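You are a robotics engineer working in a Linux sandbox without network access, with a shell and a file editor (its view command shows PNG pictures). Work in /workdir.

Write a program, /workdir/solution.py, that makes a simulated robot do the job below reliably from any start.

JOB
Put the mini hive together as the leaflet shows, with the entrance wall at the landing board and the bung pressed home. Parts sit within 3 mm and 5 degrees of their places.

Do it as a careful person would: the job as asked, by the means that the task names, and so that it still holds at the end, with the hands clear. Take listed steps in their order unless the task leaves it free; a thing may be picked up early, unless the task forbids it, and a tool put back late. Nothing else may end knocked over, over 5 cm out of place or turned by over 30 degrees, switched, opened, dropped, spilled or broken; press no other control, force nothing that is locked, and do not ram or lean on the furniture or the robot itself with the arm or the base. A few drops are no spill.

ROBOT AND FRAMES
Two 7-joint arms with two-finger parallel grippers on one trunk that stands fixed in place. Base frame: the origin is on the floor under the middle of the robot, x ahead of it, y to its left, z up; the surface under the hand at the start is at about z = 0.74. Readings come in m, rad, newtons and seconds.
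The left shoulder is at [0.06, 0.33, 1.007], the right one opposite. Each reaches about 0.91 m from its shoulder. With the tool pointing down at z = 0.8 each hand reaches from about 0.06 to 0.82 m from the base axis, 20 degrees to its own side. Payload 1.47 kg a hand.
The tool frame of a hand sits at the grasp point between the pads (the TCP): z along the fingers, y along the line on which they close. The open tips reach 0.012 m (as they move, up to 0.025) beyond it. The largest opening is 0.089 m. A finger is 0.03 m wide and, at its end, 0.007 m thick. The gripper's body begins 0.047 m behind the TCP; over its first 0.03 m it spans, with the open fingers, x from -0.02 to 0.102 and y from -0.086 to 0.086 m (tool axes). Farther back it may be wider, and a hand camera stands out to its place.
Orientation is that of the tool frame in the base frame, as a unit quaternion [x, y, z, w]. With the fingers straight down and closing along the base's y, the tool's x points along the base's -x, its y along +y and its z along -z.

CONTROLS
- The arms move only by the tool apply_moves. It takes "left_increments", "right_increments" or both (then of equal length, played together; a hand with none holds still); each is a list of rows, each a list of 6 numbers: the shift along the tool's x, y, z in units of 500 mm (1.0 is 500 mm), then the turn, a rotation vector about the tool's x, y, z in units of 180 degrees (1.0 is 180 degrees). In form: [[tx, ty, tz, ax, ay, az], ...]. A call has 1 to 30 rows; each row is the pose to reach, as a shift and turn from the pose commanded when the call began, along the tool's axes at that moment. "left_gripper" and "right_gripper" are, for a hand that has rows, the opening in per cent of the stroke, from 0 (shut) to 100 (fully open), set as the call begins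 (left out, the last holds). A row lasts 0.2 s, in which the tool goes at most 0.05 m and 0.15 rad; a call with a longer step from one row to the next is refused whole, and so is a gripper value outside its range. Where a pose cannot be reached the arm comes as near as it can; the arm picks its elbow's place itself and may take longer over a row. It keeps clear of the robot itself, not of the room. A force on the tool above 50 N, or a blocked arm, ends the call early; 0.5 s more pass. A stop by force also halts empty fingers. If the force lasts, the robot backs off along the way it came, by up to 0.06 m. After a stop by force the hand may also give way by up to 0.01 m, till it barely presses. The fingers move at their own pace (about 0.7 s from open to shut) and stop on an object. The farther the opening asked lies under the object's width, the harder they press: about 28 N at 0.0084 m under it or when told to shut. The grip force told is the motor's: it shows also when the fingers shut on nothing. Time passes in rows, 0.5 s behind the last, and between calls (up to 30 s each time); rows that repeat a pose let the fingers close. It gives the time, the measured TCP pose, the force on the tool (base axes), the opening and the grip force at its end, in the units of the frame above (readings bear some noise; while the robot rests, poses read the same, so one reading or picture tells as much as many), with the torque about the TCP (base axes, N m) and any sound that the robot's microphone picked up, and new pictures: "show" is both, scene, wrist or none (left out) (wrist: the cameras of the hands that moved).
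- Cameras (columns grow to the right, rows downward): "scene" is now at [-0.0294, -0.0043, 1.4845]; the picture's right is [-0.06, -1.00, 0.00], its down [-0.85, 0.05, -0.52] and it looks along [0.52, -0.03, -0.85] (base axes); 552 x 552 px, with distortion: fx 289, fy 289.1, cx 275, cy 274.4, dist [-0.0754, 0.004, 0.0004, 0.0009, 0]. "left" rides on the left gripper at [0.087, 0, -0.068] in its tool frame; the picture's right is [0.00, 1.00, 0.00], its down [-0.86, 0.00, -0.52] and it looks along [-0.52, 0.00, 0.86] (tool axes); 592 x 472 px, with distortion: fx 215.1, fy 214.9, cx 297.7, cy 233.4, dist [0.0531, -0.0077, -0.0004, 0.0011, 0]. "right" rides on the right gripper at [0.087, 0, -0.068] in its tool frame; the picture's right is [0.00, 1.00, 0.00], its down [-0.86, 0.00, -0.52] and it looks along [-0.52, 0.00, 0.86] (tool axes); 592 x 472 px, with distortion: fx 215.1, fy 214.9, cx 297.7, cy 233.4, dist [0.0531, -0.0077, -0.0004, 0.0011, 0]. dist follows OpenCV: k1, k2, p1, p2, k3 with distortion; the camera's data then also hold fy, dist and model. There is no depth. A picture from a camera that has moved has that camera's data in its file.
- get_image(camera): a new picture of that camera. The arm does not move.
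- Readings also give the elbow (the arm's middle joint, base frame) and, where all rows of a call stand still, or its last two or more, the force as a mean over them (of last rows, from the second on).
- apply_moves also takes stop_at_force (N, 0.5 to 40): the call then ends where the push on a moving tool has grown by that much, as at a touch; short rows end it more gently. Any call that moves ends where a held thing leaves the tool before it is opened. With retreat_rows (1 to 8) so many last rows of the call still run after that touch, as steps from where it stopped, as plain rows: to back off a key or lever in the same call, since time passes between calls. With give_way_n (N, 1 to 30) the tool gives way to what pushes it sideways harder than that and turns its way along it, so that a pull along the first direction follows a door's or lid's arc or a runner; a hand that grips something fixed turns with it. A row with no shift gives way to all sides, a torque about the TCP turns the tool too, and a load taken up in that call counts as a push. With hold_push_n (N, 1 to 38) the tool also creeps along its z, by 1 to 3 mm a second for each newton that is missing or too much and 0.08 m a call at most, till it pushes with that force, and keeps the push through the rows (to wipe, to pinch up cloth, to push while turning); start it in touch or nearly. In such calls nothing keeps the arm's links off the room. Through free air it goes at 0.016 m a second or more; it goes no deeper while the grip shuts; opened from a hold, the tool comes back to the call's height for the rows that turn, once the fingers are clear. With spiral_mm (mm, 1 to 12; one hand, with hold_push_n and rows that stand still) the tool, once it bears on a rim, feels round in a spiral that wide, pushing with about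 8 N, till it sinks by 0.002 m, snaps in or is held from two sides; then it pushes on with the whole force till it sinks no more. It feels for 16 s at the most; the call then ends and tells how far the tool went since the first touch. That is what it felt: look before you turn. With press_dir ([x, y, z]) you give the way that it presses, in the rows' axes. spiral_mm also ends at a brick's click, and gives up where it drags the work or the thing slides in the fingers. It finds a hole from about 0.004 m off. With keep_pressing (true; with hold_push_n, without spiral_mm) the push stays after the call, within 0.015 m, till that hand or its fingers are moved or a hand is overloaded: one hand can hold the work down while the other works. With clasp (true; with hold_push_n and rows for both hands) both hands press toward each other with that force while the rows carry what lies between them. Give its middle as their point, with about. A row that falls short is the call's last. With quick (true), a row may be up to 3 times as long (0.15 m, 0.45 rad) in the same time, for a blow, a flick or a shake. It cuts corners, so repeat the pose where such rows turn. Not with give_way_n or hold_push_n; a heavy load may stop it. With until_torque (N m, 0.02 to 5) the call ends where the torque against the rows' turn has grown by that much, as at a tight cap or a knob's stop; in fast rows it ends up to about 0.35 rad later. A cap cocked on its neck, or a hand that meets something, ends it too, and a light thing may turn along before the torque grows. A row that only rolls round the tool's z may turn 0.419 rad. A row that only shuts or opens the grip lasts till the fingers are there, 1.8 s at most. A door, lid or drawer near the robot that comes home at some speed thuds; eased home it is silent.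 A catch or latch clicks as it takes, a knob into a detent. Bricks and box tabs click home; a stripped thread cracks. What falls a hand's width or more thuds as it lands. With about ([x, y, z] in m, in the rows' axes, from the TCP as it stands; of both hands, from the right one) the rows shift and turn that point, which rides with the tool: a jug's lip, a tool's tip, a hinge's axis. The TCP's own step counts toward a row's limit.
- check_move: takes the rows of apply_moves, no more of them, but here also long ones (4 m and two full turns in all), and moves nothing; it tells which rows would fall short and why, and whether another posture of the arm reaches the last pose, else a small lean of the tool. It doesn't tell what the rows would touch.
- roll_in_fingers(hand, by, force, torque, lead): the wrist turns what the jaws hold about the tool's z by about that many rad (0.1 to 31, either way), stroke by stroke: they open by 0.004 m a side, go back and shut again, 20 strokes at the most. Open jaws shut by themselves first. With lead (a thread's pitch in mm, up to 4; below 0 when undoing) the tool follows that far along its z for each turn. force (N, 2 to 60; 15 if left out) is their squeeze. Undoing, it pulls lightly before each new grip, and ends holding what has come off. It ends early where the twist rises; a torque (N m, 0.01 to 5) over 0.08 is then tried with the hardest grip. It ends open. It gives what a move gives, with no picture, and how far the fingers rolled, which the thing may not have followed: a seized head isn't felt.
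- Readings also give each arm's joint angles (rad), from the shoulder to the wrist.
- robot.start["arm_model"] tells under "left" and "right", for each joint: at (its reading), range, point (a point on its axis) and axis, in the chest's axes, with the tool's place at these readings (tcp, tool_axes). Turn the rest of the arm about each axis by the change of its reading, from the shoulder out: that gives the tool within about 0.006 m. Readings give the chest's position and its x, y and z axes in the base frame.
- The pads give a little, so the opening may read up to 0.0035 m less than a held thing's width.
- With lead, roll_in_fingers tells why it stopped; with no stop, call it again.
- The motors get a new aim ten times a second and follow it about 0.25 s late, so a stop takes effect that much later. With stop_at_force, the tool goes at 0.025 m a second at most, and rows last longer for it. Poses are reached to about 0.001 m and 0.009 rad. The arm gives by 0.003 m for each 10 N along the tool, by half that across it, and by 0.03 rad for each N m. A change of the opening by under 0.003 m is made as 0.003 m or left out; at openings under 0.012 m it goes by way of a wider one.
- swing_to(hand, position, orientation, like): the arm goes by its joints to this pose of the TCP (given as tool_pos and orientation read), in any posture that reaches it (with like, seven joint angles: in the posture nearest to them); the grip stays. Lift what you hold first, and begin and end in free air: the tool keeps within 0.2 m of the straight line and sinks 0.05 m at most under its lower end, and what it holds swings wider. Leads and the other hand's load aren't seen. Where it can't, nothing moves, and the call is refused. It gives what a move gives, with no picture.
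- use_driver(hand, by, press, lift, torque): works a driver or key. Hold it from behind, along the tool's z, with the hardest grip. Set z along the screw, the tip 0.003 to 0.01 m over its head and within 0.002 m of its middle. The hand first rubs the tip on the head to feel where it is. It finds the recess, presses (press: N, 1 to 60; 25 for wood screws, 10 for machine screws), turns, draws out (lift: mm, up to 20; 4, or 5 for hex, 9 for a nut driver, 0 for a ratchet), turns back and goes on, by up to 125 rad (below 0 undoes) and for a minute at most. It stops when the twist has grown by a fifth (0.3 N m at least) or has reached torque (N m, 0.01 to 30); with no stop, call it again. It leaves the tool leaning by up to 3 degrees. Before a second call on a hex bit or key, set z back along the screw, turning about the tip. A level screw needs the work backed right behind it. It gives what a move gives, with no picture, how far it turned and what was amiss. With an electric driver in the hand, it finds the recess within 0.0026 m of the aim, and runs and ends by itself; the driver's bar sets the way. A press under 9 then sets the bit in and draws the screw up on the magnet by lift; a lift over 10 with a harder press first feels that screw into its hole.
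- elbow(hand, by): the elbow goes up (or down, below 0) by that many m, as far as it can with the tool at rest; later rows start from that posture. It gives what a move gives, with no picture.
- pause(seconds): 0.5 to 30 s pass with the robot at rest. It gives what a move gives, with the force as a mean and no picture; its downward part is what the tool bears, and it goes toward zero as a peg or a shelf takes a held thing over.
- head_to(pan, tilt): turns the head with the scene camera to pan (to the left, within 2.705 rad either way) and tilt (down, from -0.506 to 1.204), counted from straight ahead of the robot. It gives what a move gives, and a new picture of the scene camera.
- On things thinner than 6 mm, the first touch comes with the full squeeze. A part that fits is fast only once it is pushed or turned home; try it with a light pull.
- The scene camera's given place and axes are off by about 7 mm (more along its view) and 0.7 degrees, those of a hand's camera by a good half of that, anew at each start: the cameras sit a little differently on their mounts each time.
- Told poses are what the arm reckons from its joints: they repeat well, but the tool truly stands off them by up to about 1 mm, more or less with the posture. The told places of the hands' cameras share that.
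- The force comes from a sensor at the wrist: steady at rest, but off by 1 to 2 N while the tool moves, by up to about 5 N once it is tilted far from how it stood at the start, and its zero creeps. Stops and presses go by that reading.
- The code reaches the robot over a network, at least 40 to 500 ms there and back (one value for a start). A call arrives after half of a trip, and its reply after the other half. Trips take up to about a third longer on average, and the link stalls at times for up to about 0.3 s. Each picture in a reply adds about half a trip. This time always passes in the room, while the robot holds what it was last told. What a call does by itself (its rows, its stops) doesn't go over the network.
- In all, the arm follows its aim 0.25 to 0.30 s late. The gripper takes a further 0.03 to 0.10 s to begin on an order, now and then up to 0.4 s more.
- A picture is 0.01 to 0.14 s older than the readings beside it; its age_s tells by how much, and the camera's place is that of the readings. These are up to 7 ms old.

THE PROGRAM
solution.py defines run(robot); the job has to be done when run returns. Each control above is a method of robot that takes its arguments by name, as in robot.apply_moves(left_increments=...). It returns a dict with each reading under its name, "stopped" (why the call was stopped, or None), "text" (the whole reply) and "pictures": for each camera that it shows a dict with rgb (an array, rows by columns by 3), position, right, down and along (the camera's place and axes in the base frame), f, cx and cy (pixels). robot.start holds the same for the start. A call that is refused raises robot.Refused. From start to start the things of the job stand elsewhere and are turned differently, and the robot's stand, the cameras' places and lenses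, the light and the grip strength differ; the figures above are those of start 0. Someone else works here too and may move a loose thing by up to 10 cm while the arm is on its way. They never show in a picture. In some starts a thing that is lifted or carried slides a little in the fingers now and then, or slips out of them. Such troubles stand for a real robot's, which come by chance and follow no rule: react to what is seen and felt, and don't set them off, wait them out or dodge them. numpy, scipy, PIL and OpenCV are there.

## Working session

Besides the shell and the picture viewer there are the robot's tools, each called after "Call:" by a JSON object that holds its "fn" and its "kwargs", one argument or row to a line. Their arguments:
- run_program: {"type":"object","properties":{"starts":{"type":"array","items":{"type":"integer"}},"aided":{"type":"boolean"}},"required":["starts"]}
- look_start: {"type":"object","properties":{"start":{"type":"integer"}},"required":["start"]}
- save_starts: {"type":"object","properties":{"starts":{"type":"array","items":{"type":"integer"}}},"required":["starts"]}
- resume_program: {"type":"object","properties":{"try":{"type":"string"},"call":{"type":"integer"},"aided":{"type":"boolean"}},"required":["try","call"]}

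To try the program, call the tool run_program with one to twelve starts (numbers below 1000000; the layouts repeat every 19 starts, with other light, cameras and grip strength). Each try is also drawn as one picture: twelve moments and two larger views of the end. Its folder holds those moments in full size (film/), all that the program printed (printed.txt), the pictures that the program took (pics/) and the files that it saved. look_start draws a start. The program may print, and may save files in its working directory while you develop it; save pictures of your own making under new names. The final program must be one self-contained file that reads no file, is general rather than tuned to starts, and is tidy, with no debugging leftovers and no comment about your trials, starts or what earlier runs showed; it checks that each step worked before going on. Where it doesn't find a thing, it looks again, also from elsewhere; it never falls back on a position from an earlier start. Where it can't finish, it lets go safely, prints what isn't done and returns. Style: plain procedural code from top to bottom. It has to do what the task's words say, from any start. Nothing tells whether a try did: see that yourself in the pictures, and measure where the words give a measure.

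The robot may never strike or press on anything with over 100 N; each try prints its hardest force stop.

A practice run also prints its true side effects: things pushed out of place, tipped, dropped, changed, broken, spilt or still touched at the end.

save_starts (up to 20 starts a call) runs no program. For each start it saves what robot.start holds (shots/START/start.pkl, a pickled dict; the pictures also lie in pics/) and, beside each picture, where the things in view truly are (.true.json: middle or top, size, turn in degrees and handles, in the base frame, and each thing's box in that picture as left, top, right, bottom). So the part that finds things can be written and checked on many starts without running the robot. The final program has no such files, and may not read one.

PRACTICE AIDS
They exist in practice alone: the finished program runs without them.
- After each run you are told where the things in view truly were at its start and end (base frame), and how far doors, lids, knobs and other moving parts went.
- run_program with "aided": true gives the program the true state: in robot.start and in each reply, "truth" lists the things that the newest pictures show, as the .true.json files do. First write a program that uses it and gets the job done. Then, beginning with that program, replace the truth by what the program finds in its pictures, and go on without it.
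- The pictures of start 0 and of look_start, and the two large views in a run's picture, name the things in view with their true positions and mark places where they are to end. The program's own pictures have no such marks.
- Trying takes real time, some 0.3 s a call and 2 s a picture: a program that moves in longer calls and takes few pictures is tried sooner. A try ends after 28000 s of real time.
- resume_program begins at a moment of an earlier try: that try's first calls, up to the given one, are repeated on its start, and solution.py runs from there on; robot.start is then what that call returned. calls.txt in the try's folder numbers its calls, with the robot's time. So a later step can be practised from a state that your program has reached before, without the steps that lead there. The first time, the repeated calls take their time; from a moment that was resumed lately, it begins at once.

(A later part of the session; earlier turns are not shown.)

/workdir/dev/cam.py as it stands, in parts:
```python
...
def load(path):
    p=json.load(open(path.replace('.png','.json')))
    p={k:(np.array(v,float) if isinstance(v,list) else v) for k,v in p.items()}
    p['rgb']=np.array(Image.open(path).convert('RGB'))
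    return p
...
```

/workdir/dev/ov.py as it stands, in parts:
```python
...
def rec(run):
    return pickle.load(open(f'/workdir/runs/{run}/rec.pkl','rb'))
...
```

```bash
cd /workdir; cat src/f_motion.py src/g_look.py src/b_kit.py
```

```text
# ---------------------------------------------------------------- moving

class Mishap(Exception):
    """A step went wrong."""


def tool_of(job, hand):
    tool = shift(*job["reading"][hand + "_tool_pos"])
    tool[:3, :3] = Rotation.from_quat(job["reading"][hand + "_orientation"]).as_matrix()
    return tool


def opening_of(job, hand):
    return job["reading"][hand + "_gripper_width"]


def move(job, hand, poses, **options):
    """Take the tool through these poses, a row each. Returns why it stopped early, or None."""
    for k in range(0, len(poses), 30):
        rows = [(twist_between(job["aim"][hand], p) / np.repeat((0.5, np.pi), 3)).tolist() for p in poses[k:k + 30]]
        job["reading"] = job["robot"].apply_moves(**{hand + "_increments": rows}, **options)
        job["snapped"] |= "snap" in job["reading"]["text"]
        # Rows count from the commanded pose, which is not told: it is the last row, unless the tool stands clearly off that.
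        last = poses[k:k + 30][-1]
        errors = error_between(last, tool_of(job, hand))
        job["aim"][hand] = nudged(last, errors * (abs(errors) > np.repeat((0.8 * MM, 0.45 * DEG), 3)))
        if job["reading"]["stopped"]:
            return job["reading"]["stopped"]
    return None


def line(start, end, step, turn_step=0.12):
    """Poses along a straight line, after start and up to end."""
    errors = error_between(start, end)
    count = int(max(np.linalg.norm(errors[:3]) / step, np.linalg.norm(errors[3:]) / turn_step) - 1e-6) + 1
    return [between(start[None], end[None], k / count)[0] for k in range(1, count + 1)]


def reach_for(job, hand, goal, step=0.04, via=None):
    """Go straight to a pose, or by way of another, with nothing in the way. False if the arm falls short."""
    start = job["aim"][hand]
    poses = line(start, goal, step) if via is None else line(start, via, step) + line(via, goal, step)
    stopped = move(job, hand, poses)
    if not stopped and apart(job["aim"][hand], goal, 1.6, 0.8):
        stopped = move(job, hand, line(job["aim"][hand], goal, step))
    if stopped:
        raise Mishap(f"the {hand} hand was {stopped}")
    return not apart(job["aim"][hand], goal, 7, 3)


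def glide(job, hand, goal, step=0.04, via=None):
    if not reach_for(job, hand, goal, step, via):
        raise Mishap(f"the {hand} arm falls short of its goal")


def set_fingers(job, hand, opening):
    move(job, hand, [job["aim"][hand]], **{hand + "_gripper": float(np.clip(100 * opening / FULL_OPENING, 0, 100))})


def feel(job, hand, goal, step, force):
    """Go straight to a pose, or till the hand feels that force. True at a touch."""
    return move(job, hand, line(job["aim"][hand], goal, step), stop_at_force=force) is not None


def lower(job, hand, height, step, force):
    return feel(job, hand, at_height(job["aim"][hand], height), step, force)


def settle(job, hand, goal, point, length, mm):
    """Bring a point that rides with the tool, and a line of this length through it, within mm of their goal.

    The arm makes no step under about 1 mm or half a degree, but each detour leaves a new small error.
    """
    aim = goal
    for _ in range(8):
        errors = error_between(tool_of(job, hand) @ shift(*point), goal @ shift(*point))
        wrong = abs(errors) * (1, 1, 0, 0, 0, length / 2) > np.array((1, 1, 1, 1, 1, 0.75)) * mm * MM
        if not wrong.any():
            break
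        aim = nudged(aim, 0.5 * errors * wrong)
        glide(job, hand, aim, via=nudged(aim, np.sign(errors) * wrong * np.repeat((2.4 * MM, 1.1 * DEG), 3)))


def rise(job, hand):
    above = at_least(job["world"], job["aim"][hand], travel_height(job))
    if apart(job["aim"][hand], above, 3, 1):
        reach_for(job, hand, above)


def travel(job, hand, goal, posture):
    """Go through free air: straight, or by the joints where a posture is given. False if the arm cannot."""
    if posture is None:
        return reach_for(job, hand, goal)
    orientation = Rotation.from_matrix(goal[:3, :3]).as_quat().tolist()
    try:
        job["reading"] = job["robot"].swing_to(hand=hand, position=goal[:3, 3].tolist(), orientation=orientation,
                                               like=posture.tolist())
    except job["robot"].Refused:
        return False
    job["aim"][hand] = tool_of(job, hand)
    if job["reading"]["stopped"]:
        raise Mishap(f"the {hand} arm was stopped: {job['reading']['stopped']}")
    return True


def travel_to_one_of(job, hand, goals, extra):
    """Go to the handiest of these poses, all well above the kit. False if none can be reached."""
    extra = np.array(extra, float)
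    for _ in range(4):
        cost, k, posture = best_route(job, hand, np.array(goals)[:, None], extra)
        if np.isfinite(cost) and travel(job, hand, goals[k], posture):
            return True
        extra[k] = np.inf
    return False


def park(job, hand):
    """Bring a hand out of the other's way and out of the head camera's view."""
    if job["post"][hand] != "parked":
        rise(job, hand)
        spot = shift(0.22, 0.47 * SIDE[hand], 1.08) @ turn(Y * np.pi)
        if not travel_to_one_of(job, hand, [spot @ turn(Z * k * 45 * DEG) for k in range(8)], np.zeros(8)):
            raise Mishap(f"the {hand} hand finds no way to its parking place")
        job["post"][hand] = "parked"


def watch(job, hand):
    """Post a hand where its camera sees the hive and the space over it from the side, or else park it."""
    if job["post"][hand] != "watching":
        rise(job, hand)
        hive, side, goals, extra = job["world"]["things"]["hive floor"]["pose"], SIDE[hand], [], []
        for bearing, distance, (lean, spin) in itertools.product((42, 52, 62), (0.35, 0.39), ((20, 50), (30, 45), (40, 55), (50, 30))):
            goals.append(hive @ turn(-Z * side * bearing * DEG) @ shift(x=-distance, z=0.3) @ turn(Y * (180 - lean) * DEG)
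                         @ turn(-Z * side * spin * DEG) @ shift(*-CAMERA_SPOT))
            extra.append(((bearing - 48) / 12) ** 2 + 30 * distance)
        if travel_to_one_of(job, hand, goals, extra):
            set_fingers(job, hand, 0)
            job["post"][hand] = "watching"
        else:
            park(job, hand)


def take_turn(job, hand, wait=park):
    """Give the space over the board to this hand."""
    wait(job, OTHER[hand])
    job["post"][hand] = "working"
    rise(job, hand)


# ---------------------------------------------------------------- looking about

# Views for the left hand, mirrored for the right: the spot on the board, the heading and the slant.
SURVEY = ((0.03, 0.05, -30, 48), (-0.06, 0.16, 0, 10), (0.02, 0.24, 35, 31), (-0.03, 0.1, 95, 20),
          (0.05, 0.05, 60, 31), (0, 0.1, 10, 31), (0.05, 0, -60, 20))


def look(job, camera):
    hands = [(gripper_solids(opening_of(job, hand)) + CAMERA_BODY * (hand != camera), tool_of(job, hand)) for hand in HANDS]
    view = new_view(job["robot"].get_image(camera=camera)["pictures"][camera], camera, hands)
    if camera in HANDS:
        # Counted from the tool's reading, what is seen lies where the tool will find it.
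        view["told"][:3, 3] = placed(tool_of(job, camera), CAMERA_SPOT)
    return view


def face(job, hand, target, heading, slant):
    """Turn a hand's camera on a point from about this heading and slant (degrees). False if that is out of reach."""
    goals, extra = [], []
    for more_heading, more_slant, back in itertools.product((0, -25, 25, -50, 50), (0, -14, 14), (0, 0.05)):
        tool = turn(Z * (heading + more_heading) * DEG) @ turn(Y * (180 + CAMERA_SLANT - slant - more_slant) * DEG)
        sight = tool[:3, :3] @ turn(-Y * CAMERA_SLANT * DEG)[:3, 2]
        lens = tool[:3, :3] @ CAMERA_SPOT
        height = job["world"]["things"]["board"]["pose"][2, 3] + travel_height(job) + lens[2] - target[2]
        tool[:3, 3] = target + sight * height / sight[2] - lens - back * X
        goals.append(tool)
        extra.append((more_heading / 20) ** 2 + (more_slant / 10) ** 2 + 20 * back)
    return travel_to_one_of(job, hand, goals, extra)


def look_at(job, hand, target, heading, slant):
    return look(job, hand) if face(job, hand, target, heading, slant) else None


def find_kit(job):
    """Find the work board roughly, with the head camera."""
    world = {"mount": job["world"]["mount"], "things": {"kit": {"shape": packed_kit()}}}
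    poses = [shift(0.5, 0, TABLE_HEIGHT + 0.01) @ turn(Z * a * DEG) for a in range(-30, 31, 3)]
    view = new_view(job["reading"]["pictures"]["scene"], "scene")
    for pan, tilt in ((0, 1.0), (-0.3, 0.9), (0.3, 0.9), (0, 0.7)):
        if borne_out(search(world, [view], "kit", poses, grid((0.24, 0.36, 0), 0.008), doubt(10, (1, 1, 3))), 0.68):
            return world
        for hand in HANDS:
            glide(job, hand, shift(0.22, 0.47 * SIDE[hand], 1.08) @ turn(Y * np.pi))
        job["reading"] = job["robot"].head_to(pan=pan, tilt=tilt)
        view = look(job, "scene")
    raise Mishap("the kit is not to be seen")


def survey(job):
    """Find the kit, and from several views of it how each hand's camera sits on its mount."""
    world, kit_world = job["world"], find_kit(job)
    kit, views = kit_world["things"]["kit"], []
    kit["pose"] = upright(kit["pose"], TABLE_HEIGHT + 0.01)
    world["things"]["board"] = {"shape": SHAPES["board"], "pose": kit["pose"]}
    for hand in ("right", "left"):
        take_turn(job, hand)
        side, seen = SIDE[hand], 0
        for x, y, heading, slant in SURVEY:
            view = seen < 4 and look_at(job, hand, placed(kit["pose"], np.array([x, y * side, 0.05])), heading * side, slant)
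            if not view:
                continue
            known, reach = kit["pose"], 0.02 if views else 0.036
            poses = [known @ turn(Z * a * DEG) for a in (-2, 0, 2)]
            rating = search(kit_world, [view], "kit", poses, grid((reach, reach, 0.016), 0.004), doubt(10, 1.5), 3, 3)
            if borne_out(rating, 0.68):
                known = known if views else kit["pose"]
                view["own"] = np.linalg.inv(view["told"]) @ known @ np.linalg.inv(kit["pose"]) @ view["told"]
                views.append(view)
                seen += 1
            kit["pose"] = known
        if seen < 3:
            raise Mishap(f"the {hand} hand's camera does not show the kit")
    fit(kit_world, views, {"kit": doubt(10, 1.5)}, (3, 3, 3), HANDS, [(view, doubt(0.5, 0.07)) for view in views])
    world["things"]["board"]["pose"] = board = upright(kit["pose"], kit["pose"][2, 3])
    world["things"]["hive floor"] = {"shape": SHAPES["hive floor"], "pose": board @ JIG}
    for name, (kind, holder, _) in PARTS.items():
        if holder:
            world["things"][name] = {"shape": SHAPES[kind], "pose": board @ shift(*np.array(holder) * MM)}
    for name in COVERS:
        world["things"][name] = {"shape": SHAPES[name], "pose": board}
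        if not borne_out(locate(world, views[1::2], name, board, (0.24, 0.5, 0))):
            find_again(job, name, board)


def locate(world, views, name, spot, reach):
    """Search the pictures for a loose part that rests within reach of a spot; returns how well it fits."""
    board = world["things"]["board"]["pose"]
    rest = upright(spot, board[2, 3])
    if name == "cork bung":
        poses = [raised(rest, -0.003)] + [raised(rest, 0.007) @ turn(Z * a * DEG) @ turn(Y * tilt * DEG) @ shift(z=-0.0095)
                                          for tilt in (40, 80) for a in range(0, 360, 45)]
        step, firm = 0.005, doubt(8, (20, 20, 1), shift(z=0.01))
    else:
        poses = [rest @ turn(Z * a * DEG) for a in range(0, 360 if len(seats_of(world, name)) == 1 else 180, 5)]
        step, firm = 0.008, doubt((8, 8, 3), (2, 2, 5))
    shifts, size = grid(reach, step), world["things"][name]["shape"]["high"][:2].min()
    shifts = shifts[gap_to(ROOM[:1], placed(np.linalg.inv(board), rest[:3, 3] + shifts)) < 0.015]
    for solids, pose in bodies_of(world, ("board", name)):
        shifts = shifts[gap_to(solids, placed(np.linalg.inv(pose), rest[:3, 3] + 5 * MM * Z + shifts)) > max(size - 0.01, 0.015)]
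    rating = search(world, views, name, poses, shifts, firm, 3)
    return find_bung_tilt(world, views) if name == "cork bung" else rating


def find_bung_tilt(world, views):
    """The bung's outline hardly shows its tilt: try many about its middle, and favour those in which it can rest."""
    bung, middle, results = world["things"]["cork bung"], shift(z=0.0095), []
    spot, corners = shift(*(bung["pose"] @ middle)[:3, 3]), corners_of(bung["shape"]["solids"])
    ground, back = SHAPES["board"]["solids"] + ROOM, np.linalg.inv(world["things"]["board"]["pose"])
    for tilt, heading in [(0, 0), *itertools.product((15, 30, 45, 60, 85), range(0, 360, 45))]:
        bung["pose"] = spot @ turn(Z * heading * DEG) @ turn(Y * tilt * DEG) @ np.linalg.inv(middle)
        share, amount = fit(world, views, {"cork bung": doubt(3, (10, 10, 1) if tilt else 0.1, middle)})["cork bung"]
        afloat = abs(gap_to(ground, placed(back @ bung["pose"], corners)).min())
        results.append(((share - 20 * afloat + 0.04 * (tilt == 0), amount), bung["pose"]))
    rating, bung["pose"] = max(results, key=lambda r: r[0])
    return rating


def find_again(job, name, rested):
    """Look for a part from several sides: around where it was last, then all over the board."""
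    world, part = job["world"], job["world"]["things"][name]
    board, last = world["things"]["board"]["pose"], part["pose"]
    for spot, reach in [(upright(last, board[2, 3]), 0.15)] + [(board @ shift(y=y), 0.24) for y in (-0.28, 0, 0.28)]:
        hand = "left" if spot[1, 3] > 0 else "right"
        take_turn(job, hand)
        set_fingers(job, hand, FULL_OPENING)
        views = list(filter(None, [look_at(job, hand, spot[:3, 3], *angles) for angles in ((0, 12), (-50, 28), (50, 28))]))
        if views and PARTS[name][0] not in PAINTS:
            if borne_out(locate(world, views, name, spot, (reach, reach, 0)), 0.55 if name == "cork bung" else 0.72):
                return
        if views and name != "cork bung" and borne_out(search_tumbled(world, views, name, rested, spot, reach), 0.66, 30):
            return
    part["pose"] = last
    raise Mishap(f"the {name} is not to be seen")


# ---------------------------------------------------------------- the kit
# Each part stands on z = 0 of its own frame, turned as it sits in the hive: x points from the
# landing board to the back wall.

def board_shape():
    """The work board with the rails of its holders and of the floor's jig."""
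    rails = [box((-130, -120), (2, 78), (0, 11))]
    for s in (-1, 1):
        rails += [box((x + 5.6 * s, x + 14 * s), ys, (0, 16)) for x in (50, 130) for ys in ((165, 195), (275, 305))]
        rails += [box((50, 130), (y + 5.6 * s, y + 14 * s), (0, 16)) for y in (361, 413)]
        rails += [box((-125, -65), (y + 12 * s, y + 18 * s), (0, 10)) for y in range(181, 406, 56)]
        rails += [box((20, 120), (104.5 * s, 114 * s), (0, 8)), box((70 + 74.5 * s, 70 + 82 * s), both(70), (0, 8))]
    return shape([box(both(180), both(440), (-10, 0))] + [{**rail, "plain": True} for rail in rails])


def floor_shape():
    solids = [box(both(73.8), both(103.8), (0, 22)), box((-112, -73.8), both(54.7), (12, 22))]
    for sx, sy in itertools.product((-1, 1), repeat=2):
        for xs, ys in (((67.6, 73.8), (80.2, 103.8)), ((50.2, 67.6), (97.6, 103.8)),
                       ((56.4, 67.6), (86.4, 97.6)), ((50.2, 56.4), (80.2, 86.4))):
            solids.append(box(sx * np.array(xs), sy * np.array(ys), (22, 127)))
    for sy in (-1, 1):
        for xs, ys in (((-84.6, -81.6), (28.6, 39.6)), ((-76.6, -73.6), (28.6, 39.6)), ((-81.6, -76.6), (35.8, 39.6))):
            solids.append(box(xs, sy * np.array(ys), (22, 40)))
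    return shape(solids)


def long_wall_shape(inward):
    notch = 14 if inward > 0 else 0
    solids = [box(both(5), both(85.6), (notch, 105)), box((5 * inward, 13 * inward), both(78.5), (79, 90))]
    solids += [box(both(5), (25.5 * sy, 85.6 * sy), (0, notch)) for sy in (-1, 1) if notch]
    for low, high in ((8.8, 23.2), (40.8, 55.2), (72.8, 78.5)):
        for sy in (-1, 1):
            base = itertools.product((5 * inward, 13 * inward), (sy * low, sy * high), (90, 94))
            top = itertools.product((7.5 * inward, 10.5 * inward), (sy * (low + 2.5), sy * (high - 2.5)), (98,))
            solids.append(solid([*base, *top], plain=True))
    badge = [(-5, 24 * np.cos(a), 62 + 24 * np.sin(a)) for a in np.arange(6) * 60 * DEG]
    return shape(solids, [(badge, -X)] if inward > 0 else [])


def gate_shape():
    teeth = [box(both(2), (low * sy, high * sy), (0, 8)) for low, high in ((4, 8), (16, 20), (27, 35)) for sy in (-1, 1)]
    return shape([box(both(2), both(35), (8, 40))] + teeth)


def frame_shape():
    solids = [box(both(55.8), both(8), (82, 94)), box(both(38), both(2), (6, 82), plain=True),
              box(both(38), both(8), (0, 6), plain=True)]
    return shape(solids + [box((38 * sx, 44 * sx), both(10), (0, 82)) for sx in (-1, 1)])


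def feeder_shape():
    slots = [([(8 * sx, -4, 94), (36 * sx, -4, 94), (36 * sx, 4, 94), (8 * sx, 4, 94)], Z) for sx in (-1, 1)]
    return shape([box(both(55.8), both(8), (82, 94)), box(both(44), both(11), (0, 82))], slots)


def crown_shape():
    battens = [box(both(66.3), (42.4 * sy, 56 * sy), (8, 22)) for sy in (-1, 1)]
    hole = [(13.4 * np.cos(a), 13.4 * np.sin(a), 8) for a in np.arange(24) * 15 * DEG]
    return shape([box(both(72.4), both(102.4), (0, 8))] + battens, [(hole, Z)])


def roof_shape():
    slopes = [(x, y, z) for x, z in ((-85, 39), (-85, 41.5), (0, 68), (85, 41.5), (85, 39)) for y in both(118)]
    return shape([box(both(82.8), both(112.8), (0, 39)), solid(slopes), box(both(8), both(117.8), (64, 82))])


SHAPES = {
    "board": board_shape(),
    "hive floor": floor_shape(),
    "entrance wall": long_wall_shape(1),
    "plain long wall": long_wall_shape(-1),
    "short wall": shape([box(both(55.6), both(5), (0, 105))]),
    "entrance gate": gate_shape(),
    "wax frame": frame_shape(),
    "frame feeder": feeder_shape(),
    "crown board": crown_shape(),
    "cork bung": shape([drum(((18, 6.7), (18, 17.5), (16.5, 19))), drum(((11.7, 0), (13, 6.7)))]),
    "hive roof": roof_shape(),
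}

# name: kind, its holder on the work board (None for loose things), its place on the hive floor
PARTS = {
    "entrance wall": ("entrance wall", (50, 235), (-62, 0, 22)),
    "plain long wall": ("plain long wall", (130, 235), (62, 0, 22)),
    "first short wall": ("short wall", (90, 361), (0, -92, 22)),
    "second short wall": ("short wall", (90, 413), (0, 92, 22)),
    "entrance gate": ("entrance gate", (-125, 40), (-78.7, 0, 22)),
    "first wax frame": ("wax frame", (-95, 405), (0, 64, 30)),
    "second wax frame": ("wax frame", (-95, 349), (0, 32, 30)),
    "third wax frame": ("wax frame", (-95, 293), (0, 0, 30)),
    "fourth wax frame": ("wax frame", (-95, 237), (0, -32, 30)),
    "frame feeder": ("frame feeder", (-95, 181), (0, -64, 30)),
    "crown board": ("crown board", None, (0, 0, 127)),
    "cork bung": ("cork bung", None, (0, 0, 128.5)),
    "hive roof": ("hive roof", None, (0, 0, 115)),
}
# The side of a long wall's x on which its ledge stands out.
LEDGES = {"entrance wall": 1, "plain long wall": -1}
COVERS = ("hive roof", "crown board", "cork bung")
# kind: the least and greatest hue and the least vividness of its paint, and the middle and half size of what is painted
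YELLOW, GREEN = (28, 52, 0.86), (60, 160, 0.4)
PAINTS = {
    "entrance wall": (YELLOW, (0, 0, 52.5), (5, 85.6, 52.5)),
    "plain long wall": (YELLOW, (0, 0, 52.5), (5, 85.6, 52.5)),
    "short wall": (YELLOW, (0, 0, 52.5), (55.6, 5, 52.5)),
    "entrance gate": (GREEN, (0, 0, 21), (2, 35, 19)),
    "wax frame": (YELLOW, (0, 0, 44), (37, 2, 37)),
    "frame feeder": (GREEN, (0, 0, 47), (45, 11, 47)),
}
JIG = shift(0.07, 0, 0)
TABLE_HEIGHT = 0.74
# The table and the work board on it, in the board's frame.
GROUND = [box((-220, 600), both(520), (-80, -10)), box(both(180), both(440), (-80, 0))]


# ---------------------------------------------------------------- the gripper, in the tool frame

FULL_OPENING = 0.0888
CAMERA_SPOT, CAMERA_SLANT = np.array([0.087, 0, -0.068]), 31


def tip_reach(opening):
    """How far the fingertips stand beyond the TCP; they swing on links of 55 mm."""
    return np.sqrt(0.055 ** 2 - (opening / 2 - 0.0089) ** 2) - 0.030


def gripper_solids(opening):
    half, tip = opening / 2 / MM, tip_reach(opening) / MM
    shell = [(x, y, z) for xs, z in (((-23, 25), -46), ((-30, 37), -56), ((-38, 40), -160)) for x in xs for y in both(53)]
    solids = [solid(shell), box((-59, -30), both(19), (-123, -82))]
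    for s in (-1, 1):
        link = [(x, s * (half + y), tip - z) for x in both(16) for y, z in ((0, 40), (19, 42), (19, 75), (0, 75))]
        elbow = [(x, s * (half + y), tip - z) for x in both(8) for y, z in ((15, 42), (53, 66), (45, 85), (10, 70))]
        solids += [box(both(16), (s * half, s * (half + 7)), (tip - 40, tip)),
                   box(both(9), (s * half, s * (half + 13.5)), (tip - 45, tip - 10)), solid(link), solid(elbow)]
    return solids


CAMERA_BODY = [box((72, 112), both(16), (-100, -60)), box((35, 90), both(8), (-125, -85))]
WRIST_BODY = [box(both(45), both(45), (-250, -160))]
```

```bash
cd /workdir; export OMP_NUM_THREADS=1; cat dev/ov.py | head -60; python3 - <<'E'
import pickle,numpy as np
np.set_printoptions(precision=1,suppress=True,linewidth=170)
R=pickle.load(open('runs/040_start138/rec.pkl','rb'))
for k in (44,45,46,47,48,49,50,51):
    r=R[k]; p=r['poses']['first short wall']; c=p[:3,:3]@[0,0,.0525]+p[:3,3]
    print(k,r['views'][0]['call'],c*1e3,[(t['centre'],t.get('tilt')) for t in r['truth'] if t['name']=='short wall'])
E
ls runs/040_start138/pics | sed -n '20,45p'
```

```text
from T import *
import sys
def rec(run):
    return pickle.load(open(f'/workdir/runs/{run}/rec.pkl','rb'))
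def picfile(run,call,cam):
    d=f'/workdir/runs/{run}/'
    if not call: return d+f'pics/000_{cam}.png'
    calls=[int(l.split()[0]) for l in open(d+'calls.txt') if 'get_image' in l or 'head_to' in l]
    fs=sorted((f for f in glob.glob(d+'pics/*.png') if '/000_' not in f),key=lambda f:int(f.split('/')[-1].split('_')[0]))
    if len(calls)!=len(fs):
        log=open(d+'log.txt').read().split('\n'); last=int([l for l in log if ' real ' in l][0].split()[0]); total=int(open(d+'calls.txt').read().strip().split('\n')[-1].split()[0])
        return fs[calls.index(call+total-last)-len(calls)]
    return fs[calls.index(call)]
def getw(run,k,R=None):
    r=(R or rec(run))[k]; w={'mount':r['mount'],'things':{}}
    for n,p in r['poses'].items(): w['things'][n]={'shape':packed_kit() if n=='kit' else SHAPES[PARTS[n][0] if n in PARTS else n],'pose':p}
    vs=[]
    for x in r['views']:
        v=V(picfile(run,x['call'],x['camera'])); v['told']=x.get('told',v['told']); v['own']=x['own']; v['blockers']=x['blockers']; vs.append(v)
    return w,vs,r['names']
if __name__=='__main__':
    run=sys.argv[1]; R=rec(run); ims=[]; ks=sys.argv[2:]
    for k in ks:
        k,_,i=k.partition('.'); w,vs,names=getw(run,int(k),R)
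        if 'hive floor' in w['things'] and 'hive floor' not in names: names=names+['hive floor']
        ims.append(overlay(w,vs[int(i or 0)],names,s=2 if len(ks)<5 else 1))
    sheet(ims,2 if len(ks)<5 else 3)
44 113 [657.2 257.2 772.4] [([0.66, 0.319, 0.803], 8), ([0.658, 0.257, 0.772], 84)]
45 122 [650.5 220.7 974.3] [([0.66, 0.319, 0.803], 8), ([0.651, 0.226, 0.98], 174)]
46 122 [635.6 217.7 965.3] [([0.66, 0.319, 0.803], 8), ([0.651, 0.226, 0.98], 174)]
47 122 [648.2 221.  974.8] [([0.66, 0.319, 0.803], 8), ([0.651, 0.226, 0.98], 174)]
48 124 [650.9 222.2 842.2] [([0.66, 0.319, 0.803], 8), ([0.664, 0.229, 0.858], 168)]
49 124 [648.1 221.8 840.2] [([0.66, 0.319, 0.803], 8), ([0.664, 0.229, 0.858], 168)]
50 124 [650.5 221.6 842.2] [([0.66, 0.319, 0.803], 8), ([0.664, 0.229, 0.858], 168)]
51 143 [669.4 249.5 793.3] [([0.66, 0.319, 0.803], 8), ([0.67, 0.248, 0.793], 127)]
022_left.png
024_left.json
024_left.png
029_left.json
029_left.png
033_left.json
033_left.png
042_left.json
042_left.png
043_right.json
043_right.png
046_left.json
046_left.png
047_right.json
047_right.png
063_left.json
063_left.png
064_right.json
064_right.png
068_left.json
068_left.png
071_left.json
071_left.png
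080_left.json
080_left.png
081_right.json
```

```bash
cd /workdir; export OMP_NUM_THREADS=1; python3 - <<'E'
import pickle,numpy as np
np.set_printoptions(precision=1,suppress=True,linewidth=170)
R=pickle.load(open('runs/040_start138/rec.pkl','rb'))
for k in list(range(57,102,4))+[104]:
    r=R[k]; p=r['poses']['first short wall']; c=p[:3,:3]@[0,0,.0525]+p[:3,3]; h=r['poses']['hive floor'][:3,3]*1e3
    print(k,r['views'][0]['call'],c*1e3,p[:3,2]*57.3,h,[(t['centre'],t.get('tilt'),t['yaw']) for t in r['truth'] if t['name']=='short wall' and t['centre'][1]<0], [(np.array(t['centre'])*1e3+(19.1,0,-63.5)) for t in r['truth'] if t['name']=='hive floor'])
E
cd dev; python3 ov.py 040_start138 61.0 61.1 50 
```

```text
57 167 [ 644.3 -191.1  951.3] [-0.1 -0.3 57.3] [642.  -99.5 750.4] [([0.643, -0.191, 0.952], 180, 90.0)] [array([ 640.1, -100. ,  749.5])]
61 171 [ 641.2 -191.3  934.5] [ 0.5 -0.4 57.3] [642.  -99.1 750.7] [([0.641, -0.191, 0.936], 180, 90.0)] [array([ 640.1, -100. ,  749.5])]
65 177 [ 642.7 -190.6  936.3] [-0.4 -0.3 57.3] [642.1 -99.3 750.5] [([0.642, -0.191, 0.938], 179, 90.0)] [array([ 640.1, -100. ,  749.5])]
69 183 [ 642.6 -191.4  935.4] [-0.5 -0.3 57.3] [642.  -99.1 750.5] [([0.642, -0.191, 0.937], 179, 90.0)] [array([ 640.1, -100. ,  749.5])]
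73 189 [ 640.7 -191.5  935.2] [-0.5 -0.3 57.3] [642.  -99.1 750.3] [([0.64, -0.192, 0.937], 179, 90.0)] [array([ 640.1, -100. ,  749.5])]
77 200 [ 642.8 -191.7  935.2] [-0.5 -0.3 57.3] [642.1 -99.3 750.3] [([0.642, -0.192, 0.937], 179, 90.0)] [array([ 640.1, -100. ,  749.5])]
81 205 [ 641.3 -192.6  935.2] [-0.4 -0.3 57.3] [642.1 -99.1 750.1] [([0.64, -0.193, 0.937], 179, 90.0)] [array([ 640.1, -100. ,  749.5])]
85 212 [ 641.3 -190.9  934.6] [-0.2 -0.3 57.3] [642.3 -99.1 750. ] [([0.641, -0.191, 0.937], 179, 90.0)] [array([ 640.1, -100. ,  749.5])]
89 217 [ 641.4 -191.6  935.3] [-0.2 -0.3 57.3] [642.1 -99.  750.5] [([0.641, -0.192, 0.937], 179, 90.0)] [array([ 640.1, -100. ,  749.5])]
93 222 [ 643.3 -190.7  935.6] [-0.3 -0.4 57.3] [642.2 -99.2 750.7] [([0.643, -0.191, 0.937], 179, 90.0)] [array([ 640.1, -100. ,  749.5])]
97 229 [ 640.5 -190.5  936. ] [-0.2 -0.4 57.3] [641.9 -99.  750.4] [([0.64, -0.191, 0.938], 179, 90.0)] [array([ 640.1, -100. ,  749.5])]
101 238 [ 643.6 -192.3  935.6] [-0.5 -0.3 57.3] [642.3 -99.1 750.2] [([0.643, -0.192, 0.937], 179, 90.0)] [array([ 640.1, -100. ,  749.5])]
104 250 [ 641.5 -191.   824.4] [ 0.1 -0.2 57.3] [641.8 -99.1 750.4] [([0.64, -0.191, 0.824], 180, 90.0)] [array([ 640.1, -100. ,  749.5])]
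```

View /workdir/dev/v.png

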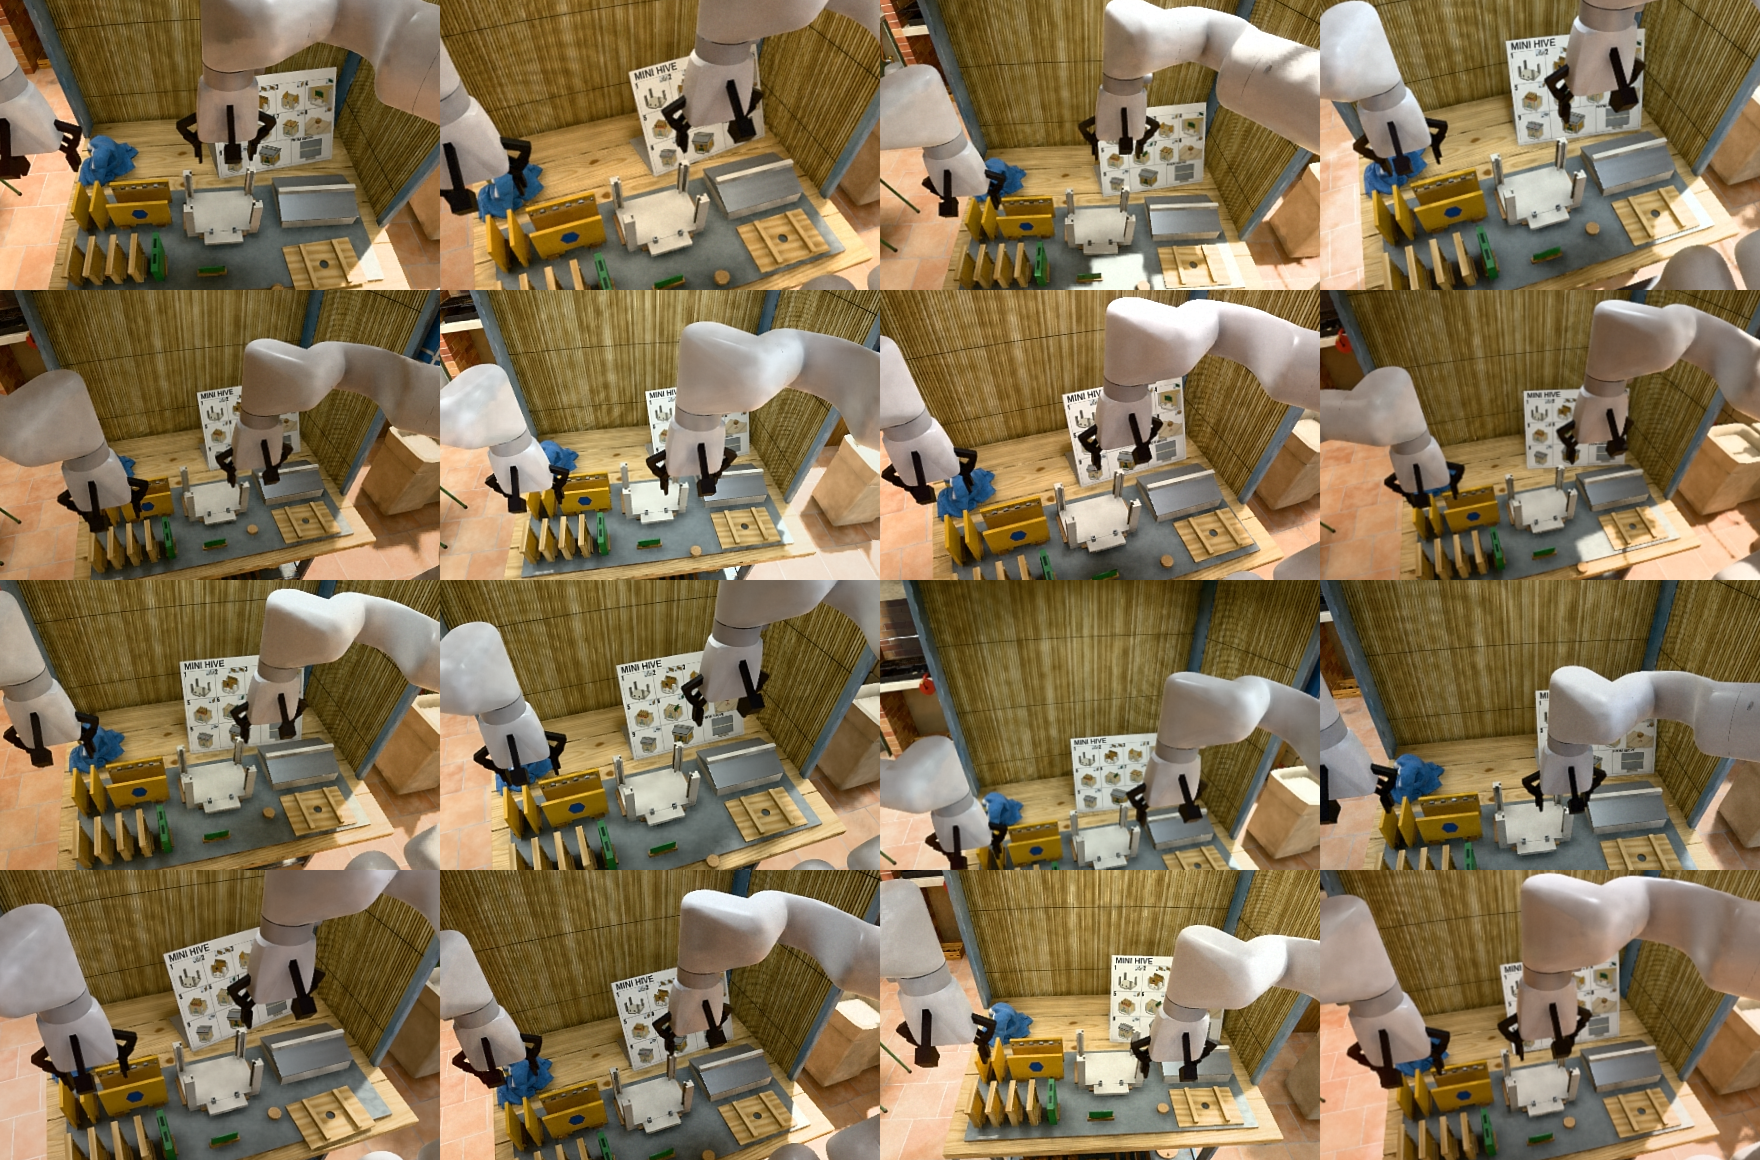

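```bash
cd /workdir; grep -n "def sheet" -A6 dev/T.py; ls -lt /tmp/*.png | head -3
```

```text
31:def sheet(ims,cols,out='/tmp/a.png'):
32-    w=max(i.width for i in ims);h=max(i.height for i in ims)
33-    Wd=Image.new('RGB',(w*min(cols,len(ims)),h*((len(ims)+cols-1)//cols)))
34-    for i,im in enumerate(ims): Wd.paste(im,((i%cols)*w,(i//cols)*h))
35-    Wd.save(out)
36-def tw(a,b): t=twist_between(a,b); return np.r_[t[:3]/MM,t[3:]/DEG]
37-def rectify(w,v,pose,o,ax,ay,nx,ny,s=10,g=0.7):
-rw-r--r-- 1 agent agent 3227120 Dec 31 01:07 /tmp/a.png
-rw-r--r-- 1 agent agent 1411750 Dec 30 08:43 /tmp/b.png
-rw-r--r-- 1 agent agent 4386823 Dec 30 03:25 /tmp/all.png
```

View /tmp/a.png

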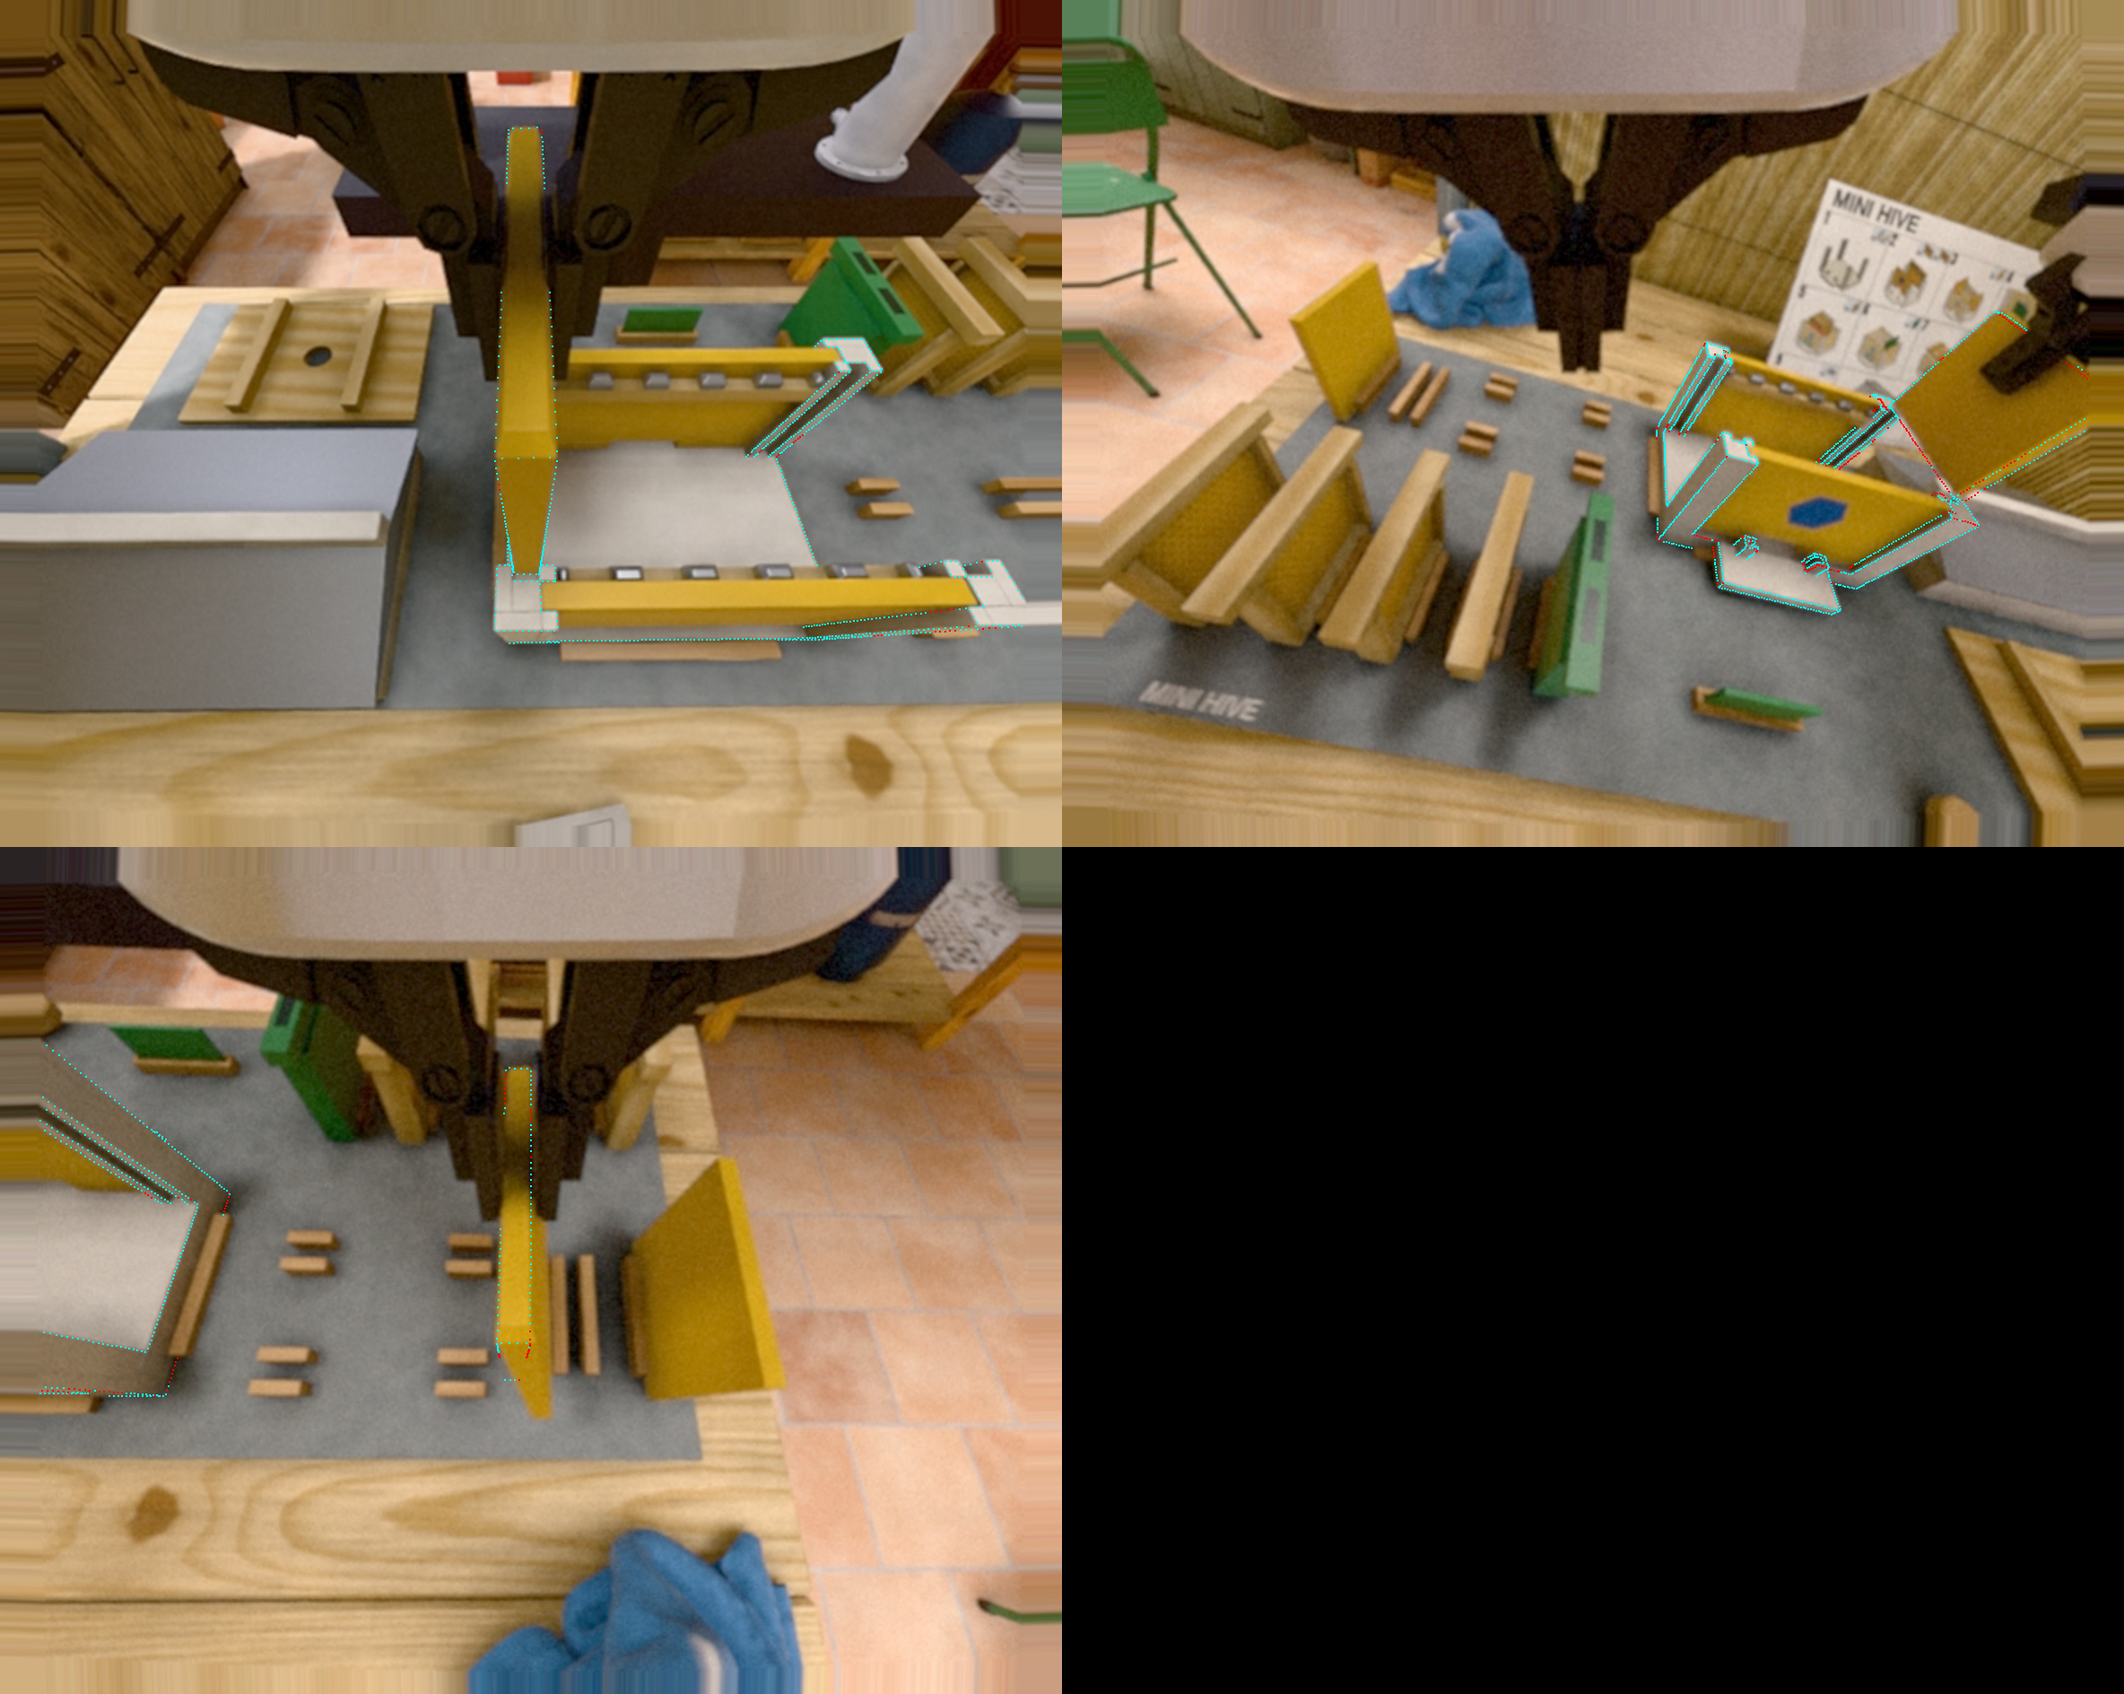

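```bash
cd /workdir; export OMP_NUM_THREADS=1 OPENBLAS_NUM_THREADS=1; cat src/c_vision.py | sed -n '60,167p'; head -12 dev/T.py; grep -l "STAND" runs/*/log.txt | tr '\n' ' '
```

```text
    pose, edges = thing["pose"], thing["shape"]["edges"]
    sight = unit(placed(np.linalg.inv(pose), eye[:3, 3]) - edges[:, 0])
    first, second = (edges[:, 2] * sight).sum(1), (edges[:, 3] * sight).sum(1)
    bend = (edges[:, 2] * edges[:, 3]).sum(1)
    shows = (np.maximum(first, second) > 0) & ((bend < 0.9) | (bend > 0.9999) | (first * second < 0))
    edges = edges[shows & (anywhere | in_picture(view, project(view, eye, placed(pose, edges[:, 0]))))]
    outward = unit(edges[:, 2] + edges[:, 3])
    points = placed(pose, edges[:, 0] + 0.4 * MM * outward)
    edges = edges[~hidden(eye[:3, 3], points, bodies_of(world) + ([] if anywhere else view["blockers"]))]
    return edges[:, 0], edges[:, 1]


def edge_pixels(view, eye, pose, points, directions):
    """Where edge points fall in the picture, and the edges' normals there."""
    pixels = project(view, eye, placed(pose, points))
    along = project(view, eye, placed(pose, points + MM * directions)) - pixels
    length = np.linalg.norm(along, axis=-1)
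    along = unit(along)
    return pixels, np.stack([-along[..., 1], along[..., 0]], -1), length


def find_steps(view, pixels, normals, reach):
    """Steps of colour across each edge point: the offsets in pixels and strengths of the four best."""
    offsets = np.arange(-reach - 1.5, reach + 1.6, 0.5)
    along = np.stack([normals[:, 1], -normals[:, 0]], -1)
    profile = 0
    for k in (-2, -1, 0, 1, 2):
        at = (pixels[:, None] + k * along[:, None] + offsets[None, :, None] * normals[:, None]).astype(np.float32)
        profile = profile + cv2.remap(view["image"], at[..., 0], at[..., 1], cv2.INTER_CUBIC) / 5
    slope = np.linalg.norm(profile[:, 4:] + profile[:, 3:-1] - profile[:, 1:-3] - profile[:, :-4], axis=2) / 3
    left, mid, right = slope[:, :-2], slope[:, 1:-1], slope[:, 2:]
    strength = np.where((mid > left) & (mid >= right), mid, 0)
    where = offsets[3:-3] + 0.25 * (left - right) / np.minimum(left - 2 * mid + right, -1e-6)
    best = np.argsort(-strength, axis=1)[:, :4]
    return np.take_along_axis(where, best, 1), np.take_along_axis(strength, best, 1)


def measure(world, view, name, reach):
    """Match a thing's edges with steps of colour within reach pixels."""
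    points, directions = seen_edges(world, view, name)
    pixels, normals, length = edge_pixels(view, eye_of(world, view), world["things"][name]["pose"], points, directions)
    keep = length > 0.25
    if keep.sum() < 5:
        return None
    offsets, strength = find_steps(view, pixels[keep], normals[keep], reach)
    trust = np.clip((strength - 1.5) / 6, 0, 1) * np.sqrt(strength / np.maximum(strength.max(1, keepdims=True), 1e-6))
    return {"view": view, "name": name, "points": points[keep], "normals": normals[keep], "trust": trust,
            "marks": (pixels[keep] * normals[keep]).sum(1, keepdims=True) + offsets,
            "share": np.minimum(length[keep] * 2.5 / 5, 1)}


def misfit(world, match, width):
    """Per edge point: the distance in pixels to the likeliest step, its weight, and its slope in space."""
    view, eye = match["view"], eye_of(world, match["view"])
    points = placed(world["things"][match["name"]]["pose"], match["points"])
    now = (project(view, eye, points) * match["normals"]).sum(1)
    slope = np.stack([((project(view, eye, points + 1e-5 * axis) * match["normals"]).sum(1) - now) / 1e-5 for axis in (X, Y, Z)], 1)
    off = match["marks"] - now[:, None]
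    weight = match["trust"] / (1 + (off / width) ** 2) ** 2
    best = weight.argmax(1)[:, None]
    return np.take_along_axis(off, best, 1)[:, 0], np.take_along_axis(weight, best, 1)[:, 0], points, slope


def twist_slope(pose, points, slope):
    return np.c_[slope @ pose[:3, :3], np.cross(points - pose[:3, 3], slope) @ pose[:3, :3]]


def fit(world, views, doubts, reaches=(5, 3), mounts=(), drifts=()):
    """Move the things named in doubts, each within its doubt, till their edges lie on the pictures'.

    The seats of the cameras named in mounts are found too, and the own error of each (view, doubt) in drifts.
    Returns, per thing, the share of its visible edges that the pictures bear out, and their amount.
    """
    unknowns = [(world["things"][name], "pose", firm) for name, firm in doubts.items()]
    slot = {name: k for k, name in enumerate(doubts)}
    for camera in mounts:
        slot[camera] = len(unknowns)
        unknowns.append((world["mount"], camera, doubt(5, 0.6)))
    for view, firm in drifts:
        slot[id(view)] = len(unknowns)
        unknowns.append((view, "own", firm))
    first = [holder[key].copy() if key == "pose" else np.eye(4) for holder, key, _ in unknowns]
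    firmness = block_diag(*[firm for _, _, firm in unknowns])
    for reach in reaches:
        matches = [m for m in (measure(world, v, name, reach) for v in views for name in doubts) if m]
        for width in np.geomspace(reach * 0.7, max(reach * 0.25, 0.7), 5):
            normal = firmness.copy()
            pull = -firmness @ np.concatenate([twist_between(a, holder[key]) for a, (holder, key, _) in zip(first, unknowns)])
            for match in matches:
                off, weight, points, slope = misfit(world, match, width)
                rows, slots = [twist_slope(world["things"][match["name"]]["pose"], points, slope)], [slot[match["name"]]]
                for key in (match["view"]["camera"], id(match["view"])):
                    if key in slot:
                        rows.append(-twist_slope(eye_of(world, match["view"]), points, slope))
                        slots.append(slot[key])
                rows, index = np.hstack(rows), np.concatenate([6 * k + np.arange(6) for k in slots])
                weighted = rows * (weight * match["share"] / width ** 2)[:, None]
                normal[np.ix_(index, index)] += weighted.T @ rows
                pull[index] += weighted.T @ off
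            for (holder, key, _), step in zip(unknowns, np.linalg.solve(normal, pull).reshape(-1, 6)):
                holder[key] = holder[key] @ twist_pose(step)
    found, total = dict.fromkeys(doubts, 0.0), dict.fromkeys(doubts, 0.0)
    for match in matches:
        found[match["name"]] += misfit(world, match, 1.5)[1] @ match["share"]
        total[match["name"]] += match["share"].sum()
    return {name: (found[name] / max(total[name], 1.0), total[name]) for name in doubts}


import glob,json,sys,pickle,time
import numpy as np
exec(''.join(open(f).read() for f in sorted(glob.glob('/workdir/src/*.py'))))
from cam import load
from PIL import Image, ImageDraw
np.set_printoptions(precision=2,suppress=True,linewidth=170)
CAMT=np.eye(4); CAMT[:3,:3]=np.array([[0,1,0],[-0.8557,0,-0.5175],[-0.5175,0,0.8557]]).T; CAMT[:3,3]=0.087,0,-0.068
def V(path,opening=0.0888):
    cam=path.split('_')[-1][:-4]; v=new_view(load(path),cam); v['path']=path
    if cam!='scene': v['blockers']=[(gripper_solids(opening),v['told']@np.linalg.inv(CAMT))]
    return v
def W0(start):
runs/025_start11/log.txt runs/025_start16/log.txt runs/025_start8/log.txt runs/025_start9/log.txt runs/026_start60/log.txt runs/031_start96/log.txt runs/032_start104/log.txt runs/033_start104/log.txt runs/039_start121/log.txt runs/039_start125/log.txt runs/039_start129/log.txt runs/040_start138/log.txt 
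```

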